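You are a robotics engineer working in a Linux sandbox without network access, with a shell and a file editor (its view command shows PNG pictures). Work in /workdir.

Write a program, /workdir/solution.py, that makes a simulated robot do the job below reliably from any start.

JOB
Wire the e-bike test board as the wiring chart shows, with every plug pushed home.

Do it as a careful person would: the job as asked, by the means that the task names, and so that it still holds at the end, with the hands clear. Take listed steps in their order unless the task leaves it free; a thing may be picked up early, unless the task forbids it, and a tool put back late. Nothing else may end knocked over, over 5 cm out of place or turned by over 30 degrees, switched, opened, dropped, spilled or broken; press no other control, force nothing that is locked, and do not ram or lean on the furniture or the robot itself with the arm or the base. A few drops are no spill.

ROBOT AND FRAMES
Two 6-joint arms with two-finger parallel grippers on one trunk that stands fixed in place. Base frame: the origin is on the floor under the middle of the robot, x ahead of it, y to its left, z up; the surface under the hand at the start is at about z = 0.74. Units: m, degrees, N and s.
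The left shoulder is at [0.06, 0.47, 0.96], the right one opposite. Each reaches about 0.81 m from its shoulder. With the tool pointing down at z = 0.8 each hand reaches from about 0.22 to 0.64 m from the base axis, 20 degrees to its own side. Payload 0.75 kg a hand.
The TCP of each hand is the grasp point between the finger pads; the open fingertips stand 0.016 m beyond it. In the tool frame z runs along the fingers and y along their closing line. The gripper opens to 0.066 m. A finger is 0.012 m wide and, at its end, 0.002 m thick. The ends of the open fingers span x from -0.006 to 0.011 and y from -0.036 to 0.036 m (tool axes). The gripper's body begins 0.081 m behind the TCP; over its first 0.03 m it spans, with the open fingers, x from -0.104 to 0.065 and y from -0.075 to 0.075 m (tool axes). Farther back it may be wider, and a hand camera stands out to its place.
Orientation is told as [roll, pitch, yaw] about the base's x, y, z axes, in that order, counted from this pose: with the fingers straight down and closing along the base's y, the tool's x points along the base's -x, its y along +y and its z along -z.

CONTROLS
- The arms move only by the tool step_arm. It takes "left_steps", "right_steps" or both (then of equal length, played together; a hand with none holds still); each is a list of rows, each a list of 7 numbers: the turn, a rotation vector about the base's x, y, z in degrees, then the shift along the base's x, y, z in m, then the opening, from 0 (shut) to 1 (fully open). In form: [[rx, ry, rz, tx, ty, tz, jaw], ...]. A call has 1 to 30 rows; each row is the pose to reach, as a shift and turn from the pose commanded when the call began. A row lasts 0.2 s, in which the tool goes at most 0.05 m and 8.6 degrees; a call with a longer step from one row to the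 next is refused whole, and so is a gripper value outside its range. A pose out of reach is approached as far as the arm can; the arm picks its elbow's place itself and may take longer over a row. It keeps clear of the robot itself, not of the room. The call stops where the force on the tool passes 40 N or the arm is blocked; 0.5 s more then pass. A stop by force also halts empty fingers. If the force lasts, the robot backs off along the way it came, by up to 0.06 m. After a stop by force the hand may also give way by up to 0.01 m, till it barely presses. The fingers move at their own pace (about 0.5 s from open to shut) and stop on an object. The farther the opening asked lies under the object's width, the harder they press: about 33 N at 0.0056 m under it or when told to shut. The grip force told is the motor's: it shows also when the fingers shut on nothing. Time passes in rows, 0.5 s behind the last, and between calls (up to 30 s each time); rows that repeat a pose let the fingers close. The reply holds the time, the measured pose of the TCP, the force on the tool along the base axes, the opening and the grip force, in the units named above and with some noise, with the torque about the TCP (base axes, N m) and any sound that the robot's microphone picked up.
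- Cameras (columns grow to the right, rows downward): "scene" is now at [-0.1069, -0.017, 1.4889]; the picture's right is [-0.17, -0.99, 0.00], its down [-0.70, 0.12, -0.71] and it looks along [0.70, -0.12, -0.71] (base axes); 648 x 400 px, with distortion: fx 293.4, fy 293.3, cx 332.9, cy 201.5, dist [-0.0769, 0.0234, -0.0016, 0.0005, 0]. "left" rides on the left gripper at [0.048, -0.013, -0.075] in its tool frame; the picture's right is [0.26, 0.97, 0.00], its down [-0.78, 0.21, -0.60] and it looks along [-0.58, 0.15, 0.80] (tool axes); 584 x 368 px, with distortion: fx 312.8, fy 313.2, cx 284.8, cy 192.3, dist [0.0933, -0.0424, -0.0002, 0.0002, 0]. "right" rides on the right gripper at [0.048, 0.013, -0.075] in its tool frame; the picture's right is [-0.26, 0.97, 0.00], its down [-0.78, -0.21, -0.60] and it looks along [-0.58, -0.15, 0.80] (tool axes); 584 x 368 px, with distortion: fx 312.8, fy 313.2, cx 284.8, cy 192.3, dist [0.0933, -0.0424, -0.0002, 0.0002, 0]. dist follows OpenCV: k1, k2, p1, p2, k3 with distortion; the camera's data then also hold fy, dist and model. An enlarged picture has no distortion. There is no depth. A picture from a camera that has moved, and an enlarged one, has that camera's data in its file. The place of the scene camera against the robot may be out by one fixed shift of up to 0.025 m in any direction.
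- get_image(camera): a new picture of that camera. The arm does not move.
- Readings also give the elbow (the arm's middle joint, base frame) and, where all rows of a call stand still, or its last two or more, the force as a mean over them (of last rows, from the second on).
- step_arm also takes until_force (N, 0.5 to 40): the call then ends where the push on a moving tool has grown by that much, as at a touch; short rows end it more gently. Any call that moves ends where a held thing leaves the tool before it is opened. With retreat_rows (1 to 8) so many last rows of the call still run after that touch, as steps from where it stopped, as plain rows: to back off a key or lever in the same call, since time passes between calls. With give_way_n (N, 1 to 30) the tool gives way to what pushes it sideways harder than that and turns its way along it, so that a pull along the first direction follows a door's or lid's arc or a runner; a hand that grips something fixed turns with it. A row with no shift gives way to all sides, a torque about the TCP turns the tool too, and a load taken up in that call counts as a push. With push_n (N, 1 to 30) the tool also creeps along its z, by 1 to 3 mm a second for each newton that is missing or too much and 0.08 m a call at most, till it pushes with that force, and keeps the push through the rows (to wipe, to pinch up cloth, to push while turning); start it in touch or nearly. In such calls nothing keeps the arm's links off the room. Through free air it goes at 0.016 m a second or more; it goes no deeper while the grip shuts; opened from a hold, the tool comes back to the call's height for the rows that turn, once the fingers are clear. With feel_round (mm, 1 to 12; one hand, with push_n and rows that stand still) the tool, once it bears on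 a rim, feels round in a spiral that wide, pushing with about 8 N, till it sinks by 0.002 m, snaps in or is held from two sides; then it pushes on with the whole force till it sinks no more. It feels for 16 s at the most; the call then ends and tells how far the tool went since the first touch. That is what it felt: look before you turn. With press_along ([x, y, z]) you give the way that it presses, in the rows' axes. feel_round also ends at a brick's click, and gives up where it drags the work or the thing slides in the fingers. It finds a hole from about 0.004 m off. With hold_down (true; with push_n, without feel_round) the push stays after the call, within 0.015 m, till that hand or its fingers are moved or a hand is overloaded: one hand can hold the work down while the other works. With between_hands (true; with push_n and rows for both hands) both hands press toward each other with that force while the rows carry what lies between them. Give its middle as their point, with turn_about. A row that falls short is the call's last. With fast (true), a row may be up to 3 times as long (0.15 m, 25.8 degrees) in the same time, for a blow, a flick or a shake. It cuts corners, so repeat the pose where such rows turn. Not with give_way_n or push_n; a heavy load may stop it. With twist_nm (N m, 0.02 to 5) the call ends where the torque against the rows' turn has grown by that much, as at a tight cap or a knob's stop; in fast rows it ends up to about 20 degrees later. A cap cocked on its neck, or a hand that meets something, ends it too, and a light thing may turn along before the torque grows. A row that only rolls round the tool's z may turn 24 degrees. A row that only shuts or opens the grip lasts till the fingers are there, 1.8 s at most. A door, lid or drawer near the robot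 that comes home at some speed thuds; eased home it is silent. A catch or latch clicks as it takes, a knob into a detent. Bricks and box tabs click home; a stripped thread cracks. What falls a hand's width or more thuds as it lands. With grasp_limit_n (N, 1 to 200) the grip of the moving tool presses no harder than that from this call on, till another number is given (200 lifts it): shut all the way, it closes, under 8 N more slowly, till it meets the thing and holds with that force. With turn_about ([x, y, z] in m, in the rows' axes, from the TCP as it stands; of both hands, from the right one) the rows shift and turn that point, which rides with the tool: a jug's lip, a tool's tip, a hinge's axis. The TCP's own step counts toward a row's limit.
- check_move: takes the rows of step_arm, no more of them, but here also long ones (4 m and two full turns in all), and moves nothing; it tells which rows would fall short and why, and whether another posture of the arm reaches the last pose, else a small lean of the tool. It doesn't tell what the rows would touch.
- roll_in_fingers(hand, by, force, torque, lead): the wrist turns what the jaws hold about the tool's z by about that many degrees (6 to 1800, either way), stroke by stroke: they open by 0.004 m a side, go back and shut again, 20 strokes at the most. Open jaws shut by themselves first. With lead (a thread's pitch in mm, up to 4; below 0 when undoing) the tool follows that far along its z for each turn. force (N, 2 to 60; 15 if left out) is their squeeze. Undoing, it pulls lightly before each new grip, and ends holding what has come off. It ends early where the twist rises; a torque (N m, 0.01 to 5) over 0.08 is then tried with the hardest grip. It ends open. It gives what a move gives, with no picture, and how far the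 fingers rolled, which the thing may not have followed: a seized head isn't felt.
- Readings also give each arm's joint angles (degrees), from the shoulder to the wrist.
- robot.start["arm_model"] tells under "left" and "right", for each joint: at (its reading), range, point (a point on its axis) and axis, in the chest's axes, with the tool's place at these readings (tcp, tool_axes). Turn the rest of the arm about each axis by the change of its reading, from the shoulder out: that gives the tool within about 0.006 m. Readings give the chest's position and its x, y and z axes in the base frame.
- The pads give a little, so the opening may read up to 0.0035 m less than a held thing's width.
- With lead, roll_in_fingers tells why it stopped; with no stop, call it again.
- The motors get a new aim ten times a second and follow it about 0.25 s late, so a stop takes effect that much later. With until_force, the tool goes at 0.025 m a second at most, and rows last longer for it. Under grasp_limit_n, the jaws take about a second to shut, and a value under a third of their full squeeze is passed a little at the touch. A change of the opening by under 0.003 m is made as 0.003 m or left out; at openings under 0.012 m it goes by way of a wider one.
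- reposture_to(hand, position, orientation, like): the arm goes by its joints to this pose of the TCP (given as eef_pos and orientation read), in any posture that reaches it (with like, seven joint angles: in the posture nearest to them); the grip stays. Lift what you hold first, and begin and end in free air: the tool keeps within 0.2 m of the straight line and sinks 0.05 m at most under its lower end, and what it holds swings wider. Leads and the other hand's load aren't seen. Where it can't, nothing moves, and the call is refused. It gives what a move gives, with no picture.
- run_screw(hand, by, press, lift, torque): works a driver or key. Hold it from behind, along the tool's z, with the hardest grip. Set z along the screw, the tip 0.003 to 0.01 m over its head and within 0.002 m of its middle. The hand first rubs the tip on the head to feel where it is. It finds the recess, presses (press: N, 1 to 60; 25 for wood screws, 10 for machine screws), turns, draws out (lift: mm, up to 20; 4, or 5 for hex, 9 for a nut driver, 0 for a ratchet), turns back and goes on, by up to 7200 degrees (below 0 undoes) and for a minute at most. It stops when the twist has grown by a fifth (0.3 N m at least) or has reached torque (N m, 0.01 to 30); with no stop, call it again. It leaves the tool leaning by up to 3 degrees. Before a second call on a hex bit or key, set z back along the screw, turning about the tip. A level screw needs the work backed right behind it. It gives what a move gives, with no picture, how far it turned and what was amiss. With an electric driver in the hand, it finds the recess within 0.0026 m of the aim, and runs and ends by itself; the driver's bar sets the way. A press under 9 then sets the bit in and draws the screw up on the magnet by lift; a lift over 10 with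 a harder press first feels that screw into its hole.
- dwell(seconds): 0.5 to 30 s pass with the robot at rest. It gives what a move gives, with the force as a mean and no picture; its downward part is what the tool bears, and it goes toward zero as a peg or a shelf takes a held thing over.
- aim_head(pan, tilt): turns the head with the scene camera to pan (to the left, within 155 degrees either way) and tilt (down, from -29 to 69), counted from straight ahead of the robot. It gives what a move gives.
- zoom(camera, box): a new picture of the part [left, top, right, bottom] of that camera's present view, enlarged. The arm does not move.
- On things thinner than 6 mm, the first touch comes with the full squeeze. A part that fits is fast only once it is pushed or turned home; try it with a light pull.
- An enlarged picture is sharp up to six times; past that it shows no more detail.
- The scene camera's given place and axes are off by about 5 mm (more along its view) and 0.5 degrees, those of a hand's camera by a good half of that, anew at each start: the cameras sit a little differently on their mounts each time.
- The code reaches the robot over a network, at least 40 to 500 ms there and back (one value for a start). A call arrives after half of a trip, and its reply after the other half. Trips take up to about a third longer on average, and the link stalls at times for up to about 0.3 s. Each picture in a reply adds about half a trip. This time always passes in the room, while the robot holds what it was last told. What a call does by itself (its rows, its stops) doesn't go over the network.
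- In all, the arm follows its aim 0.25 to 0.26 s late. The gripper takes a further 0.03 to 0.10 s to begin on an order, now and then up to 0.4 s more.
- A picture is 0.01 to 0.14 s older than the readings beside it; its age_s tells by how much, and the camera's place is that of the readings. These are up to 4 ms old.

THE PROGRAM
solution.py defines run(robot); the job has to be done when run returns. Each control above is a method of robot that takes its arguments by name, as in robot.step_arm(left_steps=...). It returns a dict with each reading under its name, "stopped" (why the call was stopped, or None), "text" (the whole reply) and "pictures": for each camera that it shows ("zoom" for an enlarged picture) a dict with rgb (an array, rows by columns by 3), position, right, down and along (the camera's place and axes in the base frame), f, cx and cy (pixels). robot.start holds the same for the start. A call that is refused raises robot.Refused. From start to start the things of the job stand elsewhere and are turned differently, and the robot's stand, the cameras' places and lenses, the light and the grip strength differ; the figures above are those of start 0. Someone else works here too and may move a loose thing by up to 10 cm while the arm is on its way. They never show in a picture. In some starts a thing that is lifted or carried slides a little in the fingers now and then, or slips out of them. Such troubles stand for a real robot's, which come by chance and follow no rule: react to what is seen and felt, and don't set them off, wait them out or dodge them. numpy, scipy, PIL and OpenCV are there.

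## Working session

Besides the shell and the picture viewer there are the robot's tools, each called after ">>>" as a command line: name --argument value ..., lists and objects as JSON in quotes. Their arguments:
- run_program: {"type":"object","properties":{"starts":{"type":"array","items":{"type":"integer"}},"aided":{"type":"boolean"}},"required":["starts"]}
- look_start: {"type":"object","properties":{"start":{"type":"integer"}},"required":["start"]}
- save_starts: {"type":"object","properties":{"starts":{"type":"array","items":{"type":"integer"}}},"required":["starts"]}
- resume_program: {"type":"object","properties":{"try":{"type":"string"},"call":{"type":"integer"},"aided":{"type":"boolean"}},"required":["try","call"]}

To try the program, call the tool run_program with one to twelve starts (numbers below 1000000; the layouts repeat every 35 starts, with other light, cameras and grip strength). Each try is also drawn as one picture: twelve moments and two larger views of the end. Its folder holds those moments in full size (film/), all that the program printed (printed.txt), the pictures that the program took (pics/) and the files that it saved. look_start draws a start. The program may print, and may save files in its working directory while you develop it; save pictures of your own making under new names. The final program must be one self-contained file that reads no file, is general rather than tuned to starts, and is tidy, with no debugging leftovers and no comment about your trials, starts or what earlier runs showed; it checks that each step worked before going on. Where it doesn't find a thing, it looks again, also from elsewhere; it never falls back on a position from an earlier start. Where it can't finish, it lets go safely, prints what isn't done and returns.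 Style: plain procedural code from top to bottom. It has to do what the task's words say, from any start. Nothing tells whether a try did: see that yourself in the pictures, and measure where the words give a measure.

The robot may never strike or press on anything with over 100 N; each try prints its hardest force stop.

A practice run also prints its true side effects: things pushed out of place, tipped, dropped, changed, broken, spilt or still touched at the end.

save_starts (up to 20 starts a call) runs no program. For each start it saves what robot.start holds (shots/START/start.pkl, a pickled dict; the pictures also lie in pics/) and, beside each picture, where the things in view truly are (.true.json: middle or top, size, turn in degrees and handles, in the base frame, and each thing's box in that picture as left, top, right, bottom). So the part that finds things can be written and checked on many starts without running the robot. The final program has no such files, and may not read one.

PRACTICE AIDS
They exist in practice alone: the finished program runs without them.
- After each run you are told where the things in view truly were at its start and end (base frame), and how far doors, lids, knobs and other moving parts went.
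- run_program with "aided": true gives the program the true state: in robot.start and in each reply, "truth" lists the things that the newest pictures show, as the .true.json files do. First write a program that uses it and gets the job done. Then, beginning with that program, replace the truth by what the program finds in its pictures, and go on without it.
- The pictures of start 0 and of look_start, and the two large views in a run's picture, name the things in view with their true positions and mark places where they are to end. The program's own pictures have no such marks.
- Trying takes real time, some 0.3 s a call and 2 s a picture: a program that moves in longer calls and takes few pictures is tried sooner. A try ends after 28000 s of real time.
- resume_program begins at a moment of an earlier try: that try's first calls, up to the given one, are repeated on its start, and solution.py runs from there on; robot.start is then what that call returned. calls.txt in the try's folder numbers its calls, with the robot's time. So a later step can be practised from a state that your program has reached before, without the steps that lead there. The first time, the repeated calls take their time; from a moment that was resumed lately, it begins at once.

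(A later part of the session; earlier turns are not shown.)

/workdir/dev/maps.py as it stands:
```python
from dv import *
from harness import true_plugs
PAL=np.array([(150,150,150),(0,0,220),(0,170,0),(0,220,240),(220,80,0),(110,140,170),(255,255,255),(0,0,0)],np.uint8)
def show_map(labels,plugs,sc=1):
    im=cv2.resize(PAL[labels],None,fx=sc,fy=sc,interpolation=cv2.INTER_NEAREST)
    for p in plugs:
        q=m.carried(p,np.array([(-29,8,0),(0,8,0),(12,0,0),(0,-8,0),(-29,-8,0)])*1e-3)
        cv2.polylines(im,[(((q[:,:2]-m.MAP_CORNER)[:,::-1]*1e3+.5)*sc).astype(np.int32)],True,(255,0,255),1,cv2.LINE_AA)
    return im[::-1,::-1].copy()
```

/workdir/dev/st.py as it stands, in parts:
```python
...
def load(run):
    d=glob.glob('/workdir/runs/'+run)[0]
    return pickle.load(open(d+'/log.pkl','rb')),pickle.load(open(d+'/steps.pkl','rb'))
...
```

```bash
cd /workdir && cat src/60_looking.py src/65_table.py
```

```text
# ---------------------------------------------------------------- finding the board

def zoom_on(robot, camera, view, points, least=0):
    """An enlarged picture of the part of a camera's view that holds these points of its frame."""
    height, width = view["rgb"].shape[:2]
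    places = pixels(view, points)
    low, high = places.min(0), places.max(0)
    wide = min(max(high[0] - low[0], (high[1] - low[1]) * width / height, width / 6, least), width - 1)
    size = np.array([wide, wide * height / width])
    corner = np.clip((low + high - size) / 2, 0, (width - 1, height - 1) - size)
    box = [int(round(v)) for v in (*corner, *(corner + size))]
    return make_view(robot.zoom(camera=camera, box=box)["pictures"]["zoom"])


def board_pose(state):
    return pose_of(turn(Z * state[2]), (state[0], state[1], TABLE_Z + SOCKET_HEIGHT))


def head_pose(view, state):
    """The head camera's pose, with its lean and height put right by the level board."""
    return nudged(view["pose"], Z * state[5], (state[3], state[4], 0))


def holes_found(fit):
    tags = fit["outline"][:, TAG]
    return [name for name, tag in SOCKET_TAG.items() if fit["found"][tags == tag].sum() >= 10]


def table_views(robot, scene):
    """Three enlarged pictures that cover the board's front and the table before it."""
    views = []
    for y in (0.0, 0.37, -0.37):
        corners = [(x, y + side, -SOCKET_HEIGHT) for x in (-0.30, 0.09) for side in (-0.21, 0.21)]
        to_camera = inverse(head_pose(scene["view"], scene["state"])) @ board_pose(scene["state"])
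        views.append(zoom_on(robot, "scene", scene["view"], carried(to_camera, corners)))
    return views


def fit_board_from_head(view, state, doubt):
    return fit_outline(view, lambda s: inverse(head_pose(view, s)) @ board_pose(s),
                       lambda pose: visible_part(view, pose, BOARD_OUTLINE), state, doubt)


def find_board(robot):
    """Find the board with the head camera, from more than one head pose if need be."""
    for pan, tilt in ((0, 48), (8, 42), (-8, 54)):
        robot.aim_head(pan=pan, tilt=tilt)
        whole = make_view(robot.get_image(camera="scene")["pictures"]["scene"])
        corners = [(0.5, y, TABLE_Z) for y in (-0.55, 0.55)]
        wide = zoom_on(robot, "scene", whole, carried(inverse(whole["pose"]), corners))
        lean = np.array([0.6 * DEG, 0.6 * DEG, 0.012])
        guess = np.r_[0.5, 0, 0, 0, 0, 0]
        fit = fit_board_from_head(wide, guess, np.diag(np.r_[0.05, 0.07, 4 * DEG, lean] ** 2))
        if fit is None:
            continue
        scene = dict(view=whole, state=fit["state"])
        doubt, seen = fit["doubt"] * 9, set()
        for view in table_views(robot, scene):
            fit = fit_board_from_head(view, scene["state"], doubt)
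            if fit is not None:
                scene["state"], doubt = fit["state"], fit["doubt"] * 2
                seen.update(holes_found(fit))
        if len(seen) >= 8:
            scene["board"] = board_pose(scene["state"])
            scene.update(plugged={}, setbacks=[], in_hand=None)
            return scene
    return None


def home_pose(name):
    """The pose, in the board's frame, of a plug that is home in this socket."""
    return pose_of(place=Y * SOCKET_Y[name])


# ---------------------------------------------------------------- the hands' cameras

def hand_view(robot, arm):
    arm["view"] = make_view(robot.get_image(camera=arm["hand"])["pictures"][arm["hand"]])
    return arm["view"]


def joints_in(arm, view):
    """The joint readings at the moment of a picture."""
    return solve_joints(arm, view["pose"] @ inverse(arm["told_mount"]), arm["joints"])


def camera_pose(arm, view):
    return true_pose(arm, joints_in(arm, view)) @ arm["mount"]


def fit_mount(arm, view):
    """Measure where the camera sits on the hand, from the fingers in its picture."""
    outline = finger_outline(arm["opening"])
    fit = fit_outline(view, lambda s: inverse(nudged(arm["mount"], s[:3], s[3:])),
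                      lambda pose: visible_part(view, pose, outline), np.zeros(6),
                      np.diag(np.r_[np.full(3, 0.0025), np.full(3, 0.25 * DEG)] ** 2))
    if fit is None or fit["found"].mean() < 0.8:
        return False
    arm["mount"] = inverse(fit["pose"])
    return True


def fit_board_from_hand(scene, arm, view, least=0.55):
    """Correct the belief about the arm's errors by the board in its camera's picture."""
    forget_local_error(arm)
    joints = joints_in(arm, view)
    hidden = hidden_by_fingers(view, arm)
    to_camera = inverse(true_pose(arm, joints) @ arm["mount"])
    for name, colour in scene["plugged"].items():
        paint_hull(view, hidden, carried(to_camera @ scene["board"] @ home_pose(name), plug_points(SHAPE[colour])), 3)
    if arm["load"] is not None:
        held = inverse(arm["mount"]) @ arm["load"]["pose"]
        paint_hull(view, hidden, carried(held, plug_points(SHAPE[arm["load"]["colour"]])), view["focus"][0] / 200)

    def outline_at(pose):
        near = np.linalg.norm(carried(pose, BOARD_OUTLINE[:, POINT]), axis=1) < 0.4
        return visible_part(view, pose, BOARD_OUTLINE[near], hidden)

    fit = fit_outline(view, lambda errors: inverse(true_pose(arm, joints, errors) @ arm["mount"]) @ scene["board"],
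                      outline_at, arm["errors"], arm["doubt"])
    if fit is None:
        return None
    sharp = fit["outline"][:, TAG] < OTHER_TAG
    if fit["found"][sharp].sum() < 14 or fit["found"][sharp].mean() < least or fit["surprise"] > 7:
        return None
    arm["errors"], arm["doubt"] = fit["state"], fit["doubt"]
    return fit


def calibrate(robot, scene, arm):
    """Learn the hand's errors by looking at its fingers and at the board from several sides."""
    board, side = scene["board"], arm["side"]
    arm["jaw"] = 0.7
    for x, y in ((0.27, 0.25), (0.30, 0.35), (0.26, 0.15)):
        travel(robot, arm, [hand_pose((x, y * side, 0.85), 0, 0)])
        if fit_mount(arm, hand_view(robot, arm)):
            break
    arm["jaw"] = 1.0
    good = 0
    for x, y, z, yaw, tilt in ((-0.11, 0.14, 0.07, 0, 20), (-0.07, 0.06, 0.05, 0, 30), (-0.10, 0.08, 0.05, -55, 20),
                               (-0.10, 0.20, 0.05, 55, 15), (-0.09, 0.31, 0.06, -25, 20), (-0.14, 0.2, 0.08, 0, 15),
                               (-0.08, 0.18, 0.05, 20, 25), (-0.10, 0.12, 0.06, -30, 25)):
        travel(robot, arm, [board @ hand_pose((x, y * side, z), yaw * side * DEG, tilt * DEG)])
        good += fit_board_from_hand(scene, arm, hand_view(robot, arm), 0.8) is not None
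        if good == 5:
            break
    return good >= 3


def park(robot, arm):
    """Take the hand up and aside, out of the head camera's way."""
    for _ in range(3):
        here = true_pose(arm)
        up = nudged(here, Z * max(0.0, TRAVEL_Z - here[2, 3]))
        if travel(robot, arm, [up, hand_pose((0.33, 0.52 * arm["side"], 1.03))], 0.04):
            return


# ---------------------------------------------------------------- finding the leads

# The table before the board is mapped in the board's frame, a millimetre to a cell.
MAP_CORNER = np.array([TABLE_EDGE - 0.01, -TABLE_HALF_WIDTH])
MAP_SIZE = (266, 1200)
LABELS = ("table", "red", "green", "yellow", "blue", "wood", "white")
LEAD_LABELS = [LABELS.index(colour) for colour in CHART]
HUES = np.array([(1, 1, 1), (1, 0.36, 0.32), (0.46, 1, 0.56), (1, 0.86, 0.32), (0.38, 0.56, 1), (1, 0.8, 0.64)],
                np.float32)


def map_points(height):
    """The places of all the map's cells, at this height over the table."""
    cells = np.moveaxis(np.indices(MAP_SIZE), 0, -1)
    return np.dstack([MAP_CORNER + cells * MM, np.full(MAP_SIZE, height - SOCKET_HEIGHT)])


def on_map(image, points):
    places = (np.asarray(points)[..., :2] - MAP_CORNER)[..., ::-1] / MM
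    return sample(image, places.reshape(-1, places.shape[-2], 2)).reshape(places.shape[:-1])


def label_map(sights, height):
    """What is seen in each cell of the map, and how dark it is against the table.

    A sight is a view, the board's pose in its camera's frame, and a mask of what is hidden in it.
    """
    labels, dark, unseen = np.zeros(MAP_SIZE, np.uint8), np.zeros(MAP_SIZE, np.float32), np.ones(MAP_SIZE, bool)
    points = map_points(height)
    on_table = (points[..., 0] > TABLE_EDGE + 0.004) & (points[..., 0] < BOARD_FRONT - 0.012)
    on_table &= np.abs(points[..., 1]) < TABLE_HALF_WIDTH - 0.012
    for view, pose, hidden in sights:
        in_camera = carried(pose, points)
        places = pixels(view, in_camera)
        seen = in_picture(view, places) & (in_camera[..., 2] > 0.05) & (sample(hidden, places) == 0)
        if (seen & on_table).sum() < 2000:
            continue
        rgb = sample(view["rgb"], places) + 4
        ratio = rgb / np.median(rgb[seen & on_table], axis=0)
        brighter_by = np.where(ratio.mean(2) > 1.15, 1.12, 1.27)
        nearest = ndimage.distance_transform_edt(~(seen & on_table)[2::5, 2::5], return_indices=True)[1]
        light = ndimage.percentile_filter(ratio[2::5, 2::5].min(2)[tuple(nearest)], 68, size=13)
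        ratio /= np.maximum(cv2.resize(light, MAP_SIZE[::-1]), 0.7)[..., None]
        hue = (ratio / ratio.max(2, keepdims=True)).astype(np.float32)
        misfit = (HUES ** 2).sum(1) - 2 * hue @ HUES.T
        misfit[on_table, LABELS.index("wood")] = np.inf
        found = misfit.argmin(2)
        found[(found == 0) & (ratio.mean(2) > brighter_by) & (hue.min(2) > 0.78)] = LABELS.index("white")
        found[ratio.max(2) < 0.33] = 0
        fresh, unseen = seen & unseen, unseen & ~seen
        labels[fresh], dark[fresh] = found[fresh], np.clip((0.7 - ratio.max(2)[fresh]) / 0.45, 0, 1)
    for label in range(1, len(LABELS)):
        _, parts, sizes, _ = cv2.connectedComponentsWithStats(np.uint8(labels == label))
        labels[(labels == label) & (sizes[parts, cv2.CC_STAT_AREA] < 30)] = 0
    return labels, dark


def plug_scores(maps, radius, states):
    """How well a plug fits the map at each state (x, y, heading): a coloured body, a dark boot, a cable."""
    def share(name, xs, ys):
        local = np.array([complex(x, y) for x in xs for y in ys]) * MM
        places = (states[:, 0] + 1j * states[:, 1])[:, None] + np.exp(1j * states[:, 2:]) * local
        return on_map(maps[name], np.dstack([places.real, places.imag])).mean(1)

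    radius, along = radius / MM, np.arange(-27, -1, 3.5)
    return (share("body", along, radius * np.array([-0.85, -0.45, 0.45, 0.85]))
            - 0.5 * share("own", along, (-radius - 4, radius + 4)) - 0.3 * share("own", (-35, 6), (-radius, radius))
            + 0.5 * share("dark", (-33, -35, -37), (-1.5, 1.5)) - 0.2 * share("dark", (-35,), (-8, 8))
            + 0.2 * share("near", (-45, -49), (0,)) - 0.1 * share("near", (19,), (0,)))


def plug_candidates(labels, dark, colour):
    """Places where a plug of this colour may lie, each as its score, colour and pose in the board's frame."""
    radius = SHAPE[colour]["radius"]
    own = np.float32(labels == LABELS.index(colour))
    maps = dict(own=own, body=np.maximum(own, np.float32(0.6) * np.isin(labels, LEAD_LABELS)), dark=dark,
                near=cv2.dilate(own, np.ones((5, 5))))
    maps = {name: cv2.GaussianBlur(image, (0, 0), 1.0) for name, image in maps.items()}
    thickness = cv2.GaussianBlur(own, (0, 0), 5)
    trials = np.array(list(itertools.product(np.arange(-8, 9, 2) * MM, np.arange(-8, 9, 2) * MM,
                                             np.arange(0, 360, 4) * DEG)))
    trials[:, :2] += GRIP_BEHIND * np.c_[np.cos(trials[:, 2]), np.sin(trials[:, 2])]
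    found = []
    for _ in range(8):
        cell = np.unravel_index(thickness.argmax(), MAP_SIZE)
        if thickness[cell] < 0.42:
            break
        cv2.circle(thickness, (int(cell[1]), int(cell[0])), 13, 0, -1)
        states = trials + np.r_[MAP_CORNER + np.array(cell) * MM, 0]
        scores = plug_scores(maps, radius, states)
        x, y, yaw = states[scores.argmax()]
        if scores.max() > (1.0 if colour == "white" else 1.1):
            found.append((scores.max(), colour, lying_pose(np.r_[x, y, radius - SOCKET_HEIGHT, yaw, 0])))
    return found


def find_plugs(labels, dark, counts):
    """The poses of the lying plugs, by colour and up to these counts. No two may share a body or a boot."""
    found = [item for colour in CHART if counts[colour] for item in plug_candidates(labels, dark, colour)]
    plugs, taken = {colour: [] for colour in CHART}, []
    for _, colour, pose in sorted(found, key=lambda item: -item[0]):
        parts = carried(pose, [-GRIP_BEHIND * X, -0.034 * X])
        apart = all((np.linalg.norm(parts - other, axis=1) > (0.018 if other_colour == colour else 0.011, 0.008)).all()
                    for other_colour, other in taken)
        if apart and len(plugs[colour]) < counts[colour]:
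            plugs[colour].append(pose)
            taken.append((colour, parts))
    return plugs


def as_seen(scene, points):
    """Where the head camera sees these points on a map that is made for cables lying on the table."""
    eye = (inverse(scene["board"]) @ head_pose(scene["view"], scene["state"]))[:3, 3]
    rays = points - eye
    return eye + rays * (THIN["cable"] - SOCKET_HEIGHT - eye[2]) / rays[..., 2:]


def footprint(scene, pose, colour, margin, stub=0.0):
    """The cells of that map which a lying plug and a stub of its cable cover."""
    points = plug_points(SHAPE[colour])
    points = np.vstack([points, [(BOOT_END - stub, side * stub / 2, 0) for side in (1, -1)]])
    cells = ((as_seen(scene, carried(pose, points))[:, :2] - MAP_CORNER)[:, ::-1] / MM).round().astype(np.int32)
    mask = cv2.fillConvexPoly(np.zeros(MAP_SIZE, np.uint8), cv2.convexHull(cells), 1)
    return cv2.polylines(mask, [cv2.convexHull(cells)], True, 1, round(2 * margin / MM)) > 0


def lead_masks(scene, labels, found):
    """The cells over which each lead may lie. One that hangs from a socket is nearer to the head than it seems."""
    labels = labels.copy()
    for colour, poses in found.items():
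        for pose in poses:
            sheen = footprint(scene, pose, colour, 0.003) & (labels == LABELS.index("white"))
            labels[sheen] = LABELS.index(colour)
    masks = {}
    for colour in CHART:
        masks[colour] = seen = labels == LABELS.index(colour)
        for height in (0.010, 0.018, 0.026, 0.032) if colour in scene["plugged"].values() else ():
            masks[colour] = masks[colour] | (on_map(np.float32(seen), as_seen(scene, map_points(height))) > 0.5)
    return masks


def clearance_map(mask):
    return np.float32(ndimage.distance_transform_edt(~mask) * MM)


def trace_cable(labels, colour, start, direction):
    """Follow a cable over the map, under other leads too. Gives points 8 mm apart, and which of them show."""
    own = cv2.GaussianBlur(np.float32(labels == LABELS.index(colour)), (0, 0), 1.5)
    likely = np.maximum(own, np.float32(0.35) * np.isin(labels, LEAD_LABELS))
    kinks, curls = np.array(list(itertools.product(np.linspace(-0.6, 0.6, 25), np.linspace(-0.15, 0.15, 7)))).T
    points, shown = [np.array(start[:2])], [True]
    while len(points) * 0.008 < CABLE_LENGTH and any(shown[-8:]):
        angles = direction + kinks[:, None] + curls[:, None] * np.arange(9)
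        arcs = points[-1] + 0.004 * np.cumsum(np.dstack([np.cos(angles), np.sin(angles)]), axis=1)
        best = (on_map(likely, arcs) @ 0.85 ** np.arange(9) - kinks ** 2 - 8 * curls ** 2).argmax()
        points.append(arcs[best, 1])
        shown.append(on_map(own, arcs[best])[1] > 0.4)
        direction = angles[best, 1]
    count = np.flatnonzero(shown)[-1] + 1
    return np.array(points[:count]), np.array(shown[:count])


def head_sights(robot, scene):
    return [(view, inverse(head_pose(view, scene["state"])) @ scene["board"], np.zeros(view["rgb"].shape[:2], np.uint8))
            for view in table_views(robot, scene)]


def hand_sights(robot, scene, arms):
    """Pictures of the table from above, taken with both hands."""
    sights = []
    for arm in arms:
        arm["jaw"] = 1.0
        for x, y, yaw in itertools.product((-0.08, -0.17), (0.12, 0.38), (0,)):
            travel(robot, arm, [scene["board"] @ hand_pose((x, y * arm["side"], 0.16), yaw, -25 * DEG)])
            view = hand_view(robot, arm)
            sights.append((view, inverse(camera_pose(arm, view)) @ scene["board"], hidden_by_fingers(view, arm, 0.003)))
        park(robot, arm)
    return sights


def lost_plug(labels, colour, other):
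    """Follow a lead from its other plug's pose to where it goes out of sight; its loose end is taken to lie there."""
    cable, shown = trace_cable(labels, colour, carried(other, BOOT_END * X), heading(other) + np.pi)
    if len(cable) < 12:
        return None
    along = unit(cable[-1] - cable[-4])
    pose = lying_pose(np.r_[cable[-1] - BOOT_END * along, SHAPE[colour]["radius"] - SOCKET_HEIGHT,
                            np.arctan2(along[1], along[0]), 0])
    return dict(pose=pose, cable=cable[::-1], shown=shown[::-1], seen=False)


def survey(scene, sights):
    """List the loose plugs, each with its cable, what lies round it and the socket it is meant for."""
    for view, pose, hidden in sights:
        for name, colour in scene["plugged"].items():
            paint_hull(view, hidden, carried(pose, plug_points(SHAPE[colour]) + Y * SOCKET_Y[name]), 3)
    empty = {colour: sorted(set(names) - set(scene["plugged"]), key=SOCKET_Y.get) for colour, names in CHART.items()}
    found = find_plugs(*label_map(sights, 0.007), {colour: len(names) for colour, names in empty.items()})
    labels, _ = label_map(sights, THIN["cable"])
    masks = lead_masks(scene, labels, found)
    plugs = []
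    for colour, poses in found.items():
        ends = []
        for pose in poses:
            cable, shown = trace_cable(labels, colour, carried(pose, BOOT_END * X), heading(pose) + np.pi)
            ends.append(dict(pose=pose, cable=cable, shown=shown, seen=True))
        known = poses + [home_pose(name) for name in CHART[colour] if name in scene["plugged"]]
        if len(known) == 1:
            ends += filter(None, [lost_plug(labels, colour, known[0])])
        others = np.any([mask for name, mask in masks.items() if name != colour], axis=0)
        for name, end in zip(empty[colour], sorted(ends, key=lambda end: end["pose"][1, 3])):
            own = (labels == LABELS.index(colour)) & ~footprint(scene, end["pose"], colour, 0.0045, 0.015)
            plugs.append(dict(end, colour=colour, socket=name, clearance=clearance_map(others),
                              close_clearance=clearance_map(others | own)))
    return plugs
```

```bash
cd /workdir && cat src/70_plugs.py; cat dev/harness.py; cat dev/pl.py; cat dev/st.py; cat solution.py; cat build.sh
```

```text
# ---------------------------------------------------------------- measuring plugs closely

GRIP = pose_of(place=-GRIP_BEHIND * X)


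def lying_pose(state):
    return pose_of(turn(Z * state[3]) @ turn(Y * state[4]), state[:3])


def fit_plug(view, to_camera, guess, outline_at, spreads, least):
    """Fit a plug's pose to a picture, from a guess and its doubt in place, heading and pitch about the grip.

    The wider doubts are tried while the fit is poor. Gives None unless enough of the outline is there.
    """
    def posed(state):
        return guess @ GRIP @ lying_pose(state) @ inverse(GRIP)

    fits = []
    for spread in spreads:
        fit = fit_outline(view, lambda state: to_camera @ posed(state), outline_at, np.zeros(5), np.diag(spread ** 2))
        if fit is not None and fit["found"].sum() >= 16 and fit["found"].mean() >= least and fit["surprise"] < 6:
            fits.append(fit)
            if fit["found"].mean() > 0.8 and fit["surprise"] < 3:
                break
    return posed(max(fits, key=merit)["state"]) if fits else None


def plug_in_view(view, colour, hidden=None):
    return lambda pose: visible_part(view, pose, plug_outline(colour, pose), hidden)


def measure_lying(robot, arm, colour, guess, doubt, turn_doubt):
    """The pose of a plug that lies near this guess under the hand's camera, or None."""
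    to_camera = inverse(true_pose(arm) @ arm["mount"])
    points = carried(guess, plug_points(SHAPE[colour]))
    points = np.vstack([points + corner * (2.5 * doubt + 0.008) for corner in (X, Y, -X, -Y)])
    view = zoom_on(robot, arm["hand"], arm["view"], carried(to_camera, points))
    spreads = np.array([(doubt, doubt, 0.0025, turn_doubt, 3 * DEG), (doubt, doubt, 0.005, turn_doubt, 9 * DEG)])
    return fit_plug(view, inverse(camera_pose(arm, view)), guess,
                    plug_in_view(view, colour, hidden_by_fingers(view, arm)), spreads, 0.6)


def held_view(robot, arm):
    """An enlarged picture of the plug in the fingers and of what lies just ahead of it."""
    load = arm["load"]
    points = np.vstack([plug_points(SHAPE[load["colour"]]), [(0.04, 0.03, 0.015), (0.04, -0.03, 0.015)]])
    return zoom_on(robot, arm["hand"], arm["view"], carried(inverse(arm["mount"]) @ load["pose"], points))


def measure_held(arm, view, least):
    """Measure how the plug sits in the fingers. False if it isn't seen there."""
    load = arm["load"]

    def outline_at(pose):
        outline = visible_part(view, pose, plug_outline(load["colour"], pose))
        toward_camera = carried(arm["mount"] @ pose, outline[:, POINT])[:, 1] * np.sign(arm["mount"][1, 3])
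        by_the_pad = np.abs(outline[:, 0] + GRIP_BEHIND) < 0.012
        return outline[~by_the_pad | (toward_camera < SHAPE[load["colour"]]["radius"] - 0.0015)]

    spreads = np.array([(0.0016, 0.0005, 0.0012, 1.0 * DEG, 3 * DEG), (0.004, 0.0006, 0.0035, 1.2 * DEG, 10 * DEG)])
    pose = fit_plug(view, inverse(arm["mount"]), load["pose"], outline_at, spreads, least)
    if pose is not None:
        note("held", gap_between(np.eye(4), inverse(load["pose"] @ GRIP) @ pose @ GRIP) * np.repeat((1e3, 1 / DEG), 3))
        load["pose"] = pose
    return pose is not None


def cable_across(arm, view):
    """True if a lead of another colour lies across the plug in the fingers."""
    colour, pose = arm["load"]["colour"], inverse(arm["mount"]) @ arm["load"]["pose"]
    toward = unit(inverse(pose)[:3, 3] * (0, 1, 1))
    angles = np.linspace(-0.7, 0.7, 9)[:, None]
    ring = SHAPE[colour]["radius"] * (toward * np.cos(angles) + np.cross(X, toward) * np.sin(angles))
    rgb = sample(view["rgb"], pixels(view, carried(pose, ring + X * np.linspace(-0.027, -0.001, 27)[:, None, None])))
    hue = (rgb + 4) / (rgb + 4).max(2, keepdims=True)
    found = np.array(LABELS[1:5])[((hue[:, :, None] - HUES[1:5]) ** 2).sum(3).argmin(2)]
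    coloured = (found != colour) & (hue.min(2) < 0.55) & (rgb.max(2) > 30)
    white = (colour != "white") & (hue.min(2) > 0.85) & (rgb.min(2) > 90) & (rgb.max(2) < 245)
    note("foreign", round(coloured.mean(), 2), round(white.mean(), 2))
    return coloured.mean() > 0.08 or white.mean() > 0.15


def seated_gap(view, board_in_camera, name, colour):
    """How far the plug in a socket stands off from home, or None if no such plug is seen there."""
    spreads = np.array([(0.003, 0.001, 0.0005, 1.5 * DEG, 1.5 * DEG), (0.005, 0.001, 0.001, 3 * DEG, 4 * DEG)])
    pose = fit_plug(view, board_in_camera, home_pose(name), plug_in_view(view, colour), spreads, 0.65)
    return None if pose is None else -pose[0, 3]


def hole_shows(view, board_in_camera, name):
    """True if the socket's dark hole is seen in the middle of its bright surround."""
    brightness = []
    for radius in (0.002, 0.0085):
        ring = round_edge(Y * SOCKET_Y[name], radius, 12, 1, GREY, 0, 0)[None, :, POINT]
        brightness.append(np.median(sample(view["rgb"], pixels(view, carried(board_in_camera, ring))).max(2)))
    return brightness[0] < 0.6 * brightness[1]
import sys,time,pickle,importlib,copy,traceback
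sys.path.insert(0,'/workdir'); sys.path.insert(0,'/workdir/dev')
import numpy as np
np.set_printoptions(precision=1,suppress=True,linewidth=170)
import main as m
from rec import Rec
def wrap(f,most=26,clock=1100):
    def run(robot):
        m.MOST_STEPS=most
        robot=Rec(robot); fits=[]; steps=[]
        if not hasattr(m,'_orig'): m._orig=(m.fit_outline,m.plan_next)
        out=open('notes.txt','w')
        def pr(*a): print(*a,file=out,flush=True)
        m.print=pr
        def spy(view,*a):
            r=m._orig[0](view,*a)
            fr=sys._getframe(1); who=fr.f_code.co_name
            if who=='fit_plug': who=fr.f_back.f_code.co_name
            fits.append((len(robot.log)-1,who,{k:(view[k].astype(np.uint8) if k=='rgb' else view[k]) for k in ('rgb','pose','focus','centre','lens')} if who!='seated_gap' else None,r)); return r
        def spy2(scene,arms,plugs):
            p=m._orig[1](scene,arms,plugs); pr('-- step',len(steps),'call',len(robot.log)-1)
            if max(a['reply']['clock'] for a in arms)>clock: m.MOST_STEPS=-1; raise SystemExit
            steps.append((len(robot.log)-1,copy.deepcopy({k:v for k,v in scene.items() if k!='view'}),[copy.deepcopy({k:v for k,v in a.items() if k not in('view','reply')}) for a in arms],
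                          [{k:v for k,v in q.items() if 'clearance' not in k and k!='ways'} for q in plugs],p and {k:v for k,v in p.items() if k not in('plug','arm')}))
            return p
        m.fit_outline=spy; m.plan_next=spy2
        try: f(robot)
        except SystemExit: pr('clock cap')
        finally:
            robot.save(); pickle.dump(fits,open('fits.pkl','wb')); pickle.dump(steps,open('steps.pkl','wb')); out.close()
            L=[l for l in open('notes.txt').read().split('\n') if l]
            print(' '.join(l[:2]+':'+l.split()[1][0]+l.split()[5][0] if l[:4] in('inse','move','pull','pres') else '!' for l in L[:-1] if not l.startswith(('    ','--')))); print(L[-1] if L else '')
    return run
def true_plugs(truth):
    out=[]
    for t in truth:
        if t['name'].endswith('plug'):
            c=t['name'].split()[0]; L=[l for l in truth if l['name']==c+' lead']
            h=np.radians(t['yaw']+90); d=np.array([np.cos(h),np.sin(h),0]); p=np.array(t['centre'])
            if L:
                e=np.array(L[0]['corners']); e=e[np.linalg.norm(e-p,axis=1).argmin()]
                if (p-e)@d<0: d=-d
            out.append((c,m.lying_pose(np.r_[p+d*0.0142,np.arctan2(d[1],d[0]),0])))
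    return out
"""pl.py run:steps[+run:steps] [cols]: replay survey + planner with the present code"""
import sys; sys.path.insert(0,'/workdir/dev')
from st import *
N=[]; m.note=lambda *a:N.append(a)
def state(run,k,cache={}):
    if run not in cache: cache.clear(); cache[run]=load(run)
    L,S=cache[run]; n,scene,arms,_,old=S[k]
    whole=[r for c,kk,r in L[:n] if c=='get_image' and kk['camera']=='scene'][0]
    scene=dict(scene,view=m.make_view(whole['pictures']['scene']))
    sights=sights_at(L,n,scene)
    return scene,arms,sights,old
def show(im,px,p,pl):
    if 'place' in pl: cv2.arrowedLine(im,px(m.carried(pl['place'],m.X*-0.03)),px(pl['place'][:3,3]),(0,0,0),2,tipLength=.4); cv2.line(im,px(p['pose'][:3,3]),px(pl['place'][:3,3]),(60,60,60),1)
    if pl.get('kind')=='pull': cv2.arrowedLine(im,px(pl['hand'][:3,3]),px(pl['goal'][:3,3]),(255,255,0),2)
if __name__=='__main__':
    ims=[];lab=[]
    for spec in sys.argv[1].split('+'):
        run,ks=spec.split(':')
        for k in map(int,ks.split(',')):
            scene,arms,sights,old=state(run,k)
            plugs=m.survey(scene,sights); t=time.time(); n=m.plan_next(scene,arms,plugs); t=time.time()-t
            im,px=top(sights,sc=700)
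            print(run,k,'->',n and (n['kind'],n['plug']['colour'],n['plug']['socket'],n['arm']['hand'],round(float(n['cost']),1)),*N[-1][1:],'%.1fs'%t)
            if '-v' in sys.argv:
              for p in plugs:
                if not p['ways']: print('   no ways',p['colour']); continue
                c=[m.plan_insertion(scene,p,p['pose'],m.pick_cost(scene,p)),m.plan_move(scene,arms,p,40),m.plan_pull(scene,arms,p,40)]
                print('   %s %s pick %.1f (others only %.1f) ins/move/pull'%(p['colour'],p['socket'],m.pick_cost(scene,p),m.plug_crowding(p['clearance'],p['colour'],p['pose'],0.005)),*['%.1f'%x['cost'] for x in c])
            for p in plugs: cv2.polylines(im,[np.array([px(q) for q in m.carried(p['pose'],np.array([(-29,11,0),(0,11,0),(14,0,0),(0,-11,0),(-29,-11,0)])*1e-3)])],True,(255,0,255) if n and p is n['plug'] else (90,0,90),1,cv2.LINE_AA)
            if n: show(im,px,n['plug'],n)
            ims.append(im); lab.append('%s %d %s'%(run[4:],k,n and n['kind']))
    tile(ims,2,labels=lab)
"""st.py run steps(comma) [cols]: top-down pictures at planning steps"""
import sys; sys.path.insert(0,'/workdir/dev')
from maps import *
def load(run):
    d=glob.glob('/workdir/runs/'+run)[0]
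    return pickle.load(open(d+'/log.pkl','rb')),pickle.load(open(d+'/steps.pkl','rb'))
def sights_at(L,n,scene):
    vs=[m.make_view(r['pictures']['zoom']) for c,k,r in L[:n+1] if c=='zoom' and k['camera']=='scene'][-3:]
    return [(v,m.inverse(m.head_pose(v,scene['state']))@scene['board'],np.zeros(v['rgb'].shape[:2],np.uint8)) for v in vs]
def top(sights,y0=-0.55,y1=0.55,sc=1000):
    xs=np.arange(0.05,-0.29,-1/sc); ys=np.arange(y1,y0,-1/sc); P=np.dstack([*np.meshgrid(xs,ys,indexing='ij'),np.full((len(xs),len(ys)),-0.029)])
    im=np.zeros(P.shape,np.uint8)
    for v,p,_ in sights[::-1]:
        u=m.pixels(v,m.carried(p,P)); ok=m.in_picture(v,u); im[ok]=m.sample(v['rgb'],u)[ok][:,::-1]
    return im,lambda q:(int((y1-q[1])*sc),int((0.05-q[0])*sc))
if __name__=='__main__':
    ims=[];lab=[]
    for spec in sys.argv[1].split('+'):
      run,ks=spec.split(':'); L,S=load(run)
      for k in (range(len(S)) if ks=='all' else map(int,ks.split(','))):
        if k>=len(S): n,scene,arms,plugs,pl=len(L)-1,S[-1][1],None,[],None
        else: n,scene,arms,plugs,pl=S[k]
        im,px=top(sights_at(L,n,scene),sc=int(sys.argv[3]) if len(sys.argv)>3 else 700)
        for p in plugs:
            cv2.polylines(im,[np.array([px(q) for q in m.carried(p['pose'],np.array([(-29,11,0),(0,11,0),(14,0,0),(0,-11,0),(-29,-11,0)])*1e-3)])],True,(255,0,255),1,cv2.LINE_AA)
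        if pl and 'place' in pl: cv2.arrowedLine(im,px(m.carried(pl['place'],m.X*-0.03)),px(pl['place'][:3,3]),(0,0,0),2,tipLength=.4)
        if pl and 'goal' in pl: cv2.arrowedLine(im,px(pl['hand'][:3,3]),px(pl['goal'][:3,3]),(255,255,0),1)
        ims.append(im); lab.append('%s step %d call %d %s'%(run[4:],k,n,pl and pl['kind']))
    tile(ims,int(sys.argv[2]) if len(sys.argv)>2 else 2,labels=lab)
import sys; sys.path.insert(0,'/workdir/dev')
from harness import *
run=wrap(m.run)
#!/bin/bash
cd /workdir; cat src/*.py > main.py; python3 -m py_compile main.py
```

```bash
cd /workdir && cp -r src bak/ctx6_0 && python3 dev/st.py 016_start1:0,1,2,3,4,5,6,7,8,9,10,11 2 620 && grep -v "^    " runs/016_start1/notes.txt | head -70
```

```text
-- step 0 call 37
insert: blue plug for socket 5, right hand
-- step 1 call 68
insert: yellow plug for socket throttle, right hand
-- step 2 call 101
pull: red plug for socket battery, left hand
-- step 3 call 114
pull: red plug for socket battery, left hand
-- step 4 call 129
insert: red plug for socket battery, left hand
-- step 5 call 163
insert: green plug for socket display, right hand
-- step 6 call 193
insert: green plug for socket 1, left hand
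-- step 7 call 228
insert: red plug for socket 2, left hand
-- step 8 call 261
insert: white plug for socket 4, right hand
-- step 9 call 293
insert: yellow plug for socket 3, right hand
-- step 10 call 322
pull: white plug for socket lamp, right hand
right arm stopped: stopped in row 2 (right hand): the held thing left the tool; the commanded pose is now the measured one
-- step 11 call 333
pull: white plug for socket lamp, right hand
right arm stopped: stopped in row 4 (right hand): the arm was blocked; the commanded pose is now the measured one
  the plug has come out of socket 5
press: white plug for socket 4, right hand
right arm stopped: stopped in row 1 (right hand): the arm was blocked; the commanded pose is now the measured one
-- step 12 call 366
insert: blue plug for socket motor, right hand
-- step 13 call 397
pull: blue plug for socket 5, right hand
-- step 14 call 412
pull: blue plug for socket 5, right hand
-- step 15 call 425
pull: blue plug for socket 5, right hand
  the fingers didn't close on the cable
-- step 16 call 436
pull: blue plug for socket 5, right hand
-- step 17 call 451
pull: blue plug for socket 5, right hand
-- step 18 call 465
insert: blue plug for socket 5, right hand
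-- step 19 call 497
pull: white plug for socket lamp, right hand
right arm stopped: stopped in row 6 (right hand): the arm was blocked; the commanded pose is now the measured one
  the plug has come out of socket 4
-- step 20 call 510
insert: white plug for socket 4, right hand
-- step 21 call 540
pull: white plug for socket lamp, right hand
  the fingers didn't close on the cable
-- step 22 call 550
pull: white plug for socket lamp, right hand
  the fingers didn't close on the cable
-- step 23 call 560
pull: white plug for socket lamp, right hand
  the plug has come out of socket 4
-- step 24 call 575
insert: white plug for socket 4, right hand
-- step 25 call 606
Not done: white in lamp
```

View /workdir/tmp/a.png

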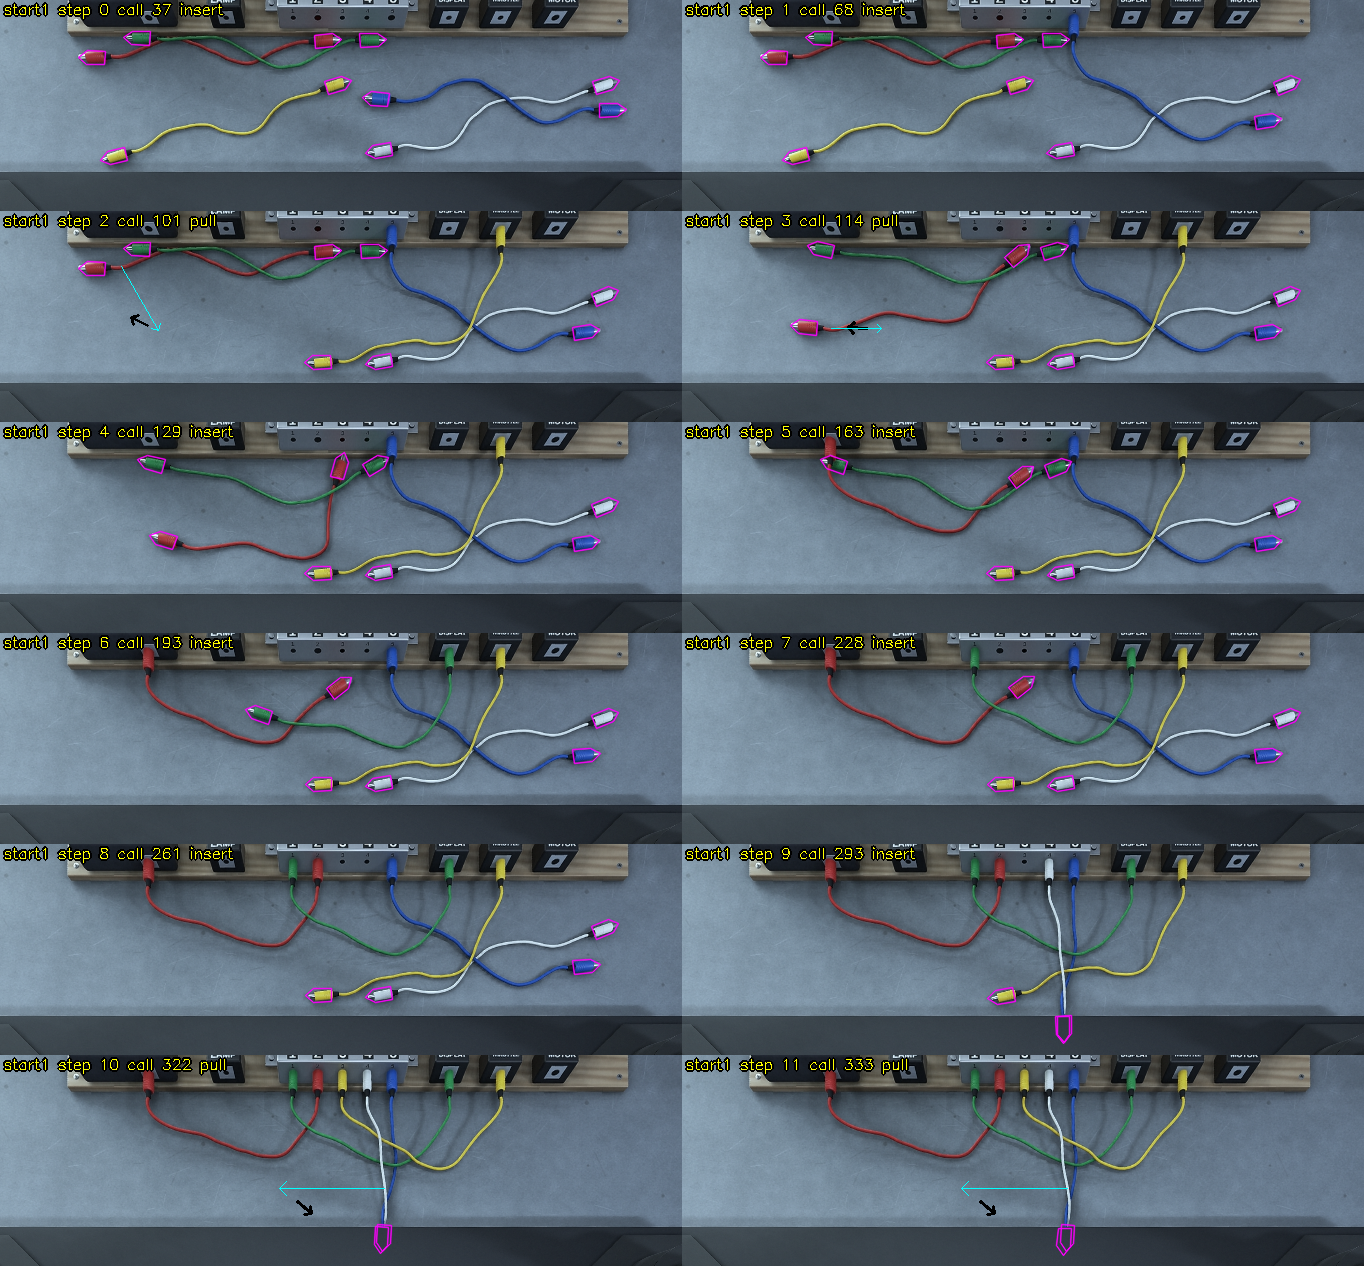

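```bash
cd /workdir && python3 dev/st.py 016_start6:0,1,2,3,4,5,6,7,8,9,10,11 2 620 && grep -v "^    " runs/016_start6/notes.txt | grep -v "^--" | head -70; python3 - <<'E'
import pickle
S=pickle.load(open('/workdir/runs/016_start6/steps.pkl','rb')); print(len(S))
E
```

```text
insert: blue plug for socket motor, right hand
insert: blue plug for socket 5, right hand
  the plug didn't go home; backing out
move: yellow plug for socket throttle, left hand
insert: yellow plug for socket throttle, right hand
insert: red plug for socket 2, left hand
insert: red plug for socket battery, left hand
move: white plug for socket lamp, left hand
insert: white plug for socket lamp, left hand
insert: green plug for socket display, right hand
  the plug didn't go home; backing out
pull: yellow plug for socket 3, right hand
insert: green plug for socket 1, left hand
pull: yellow plug for socket 3, right hand
insert: yellow plug for socket 3, right hand
move: white plug for socket 4, right hand
insert: white plug for socket 4, left hand
  the plug didn't go home; backing out
  the plug didn't go home; backing out
  the plug didn't go home; backing out
  the plug didn't go home; backing out
  the plug didn't go home; backing out
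  the plug didn't go home; backing out
  the plug has come out of socket 1
insert: white plug for socket 4, left hand
press: green plug for socket display, right hand
Not done: green in 1
18
```

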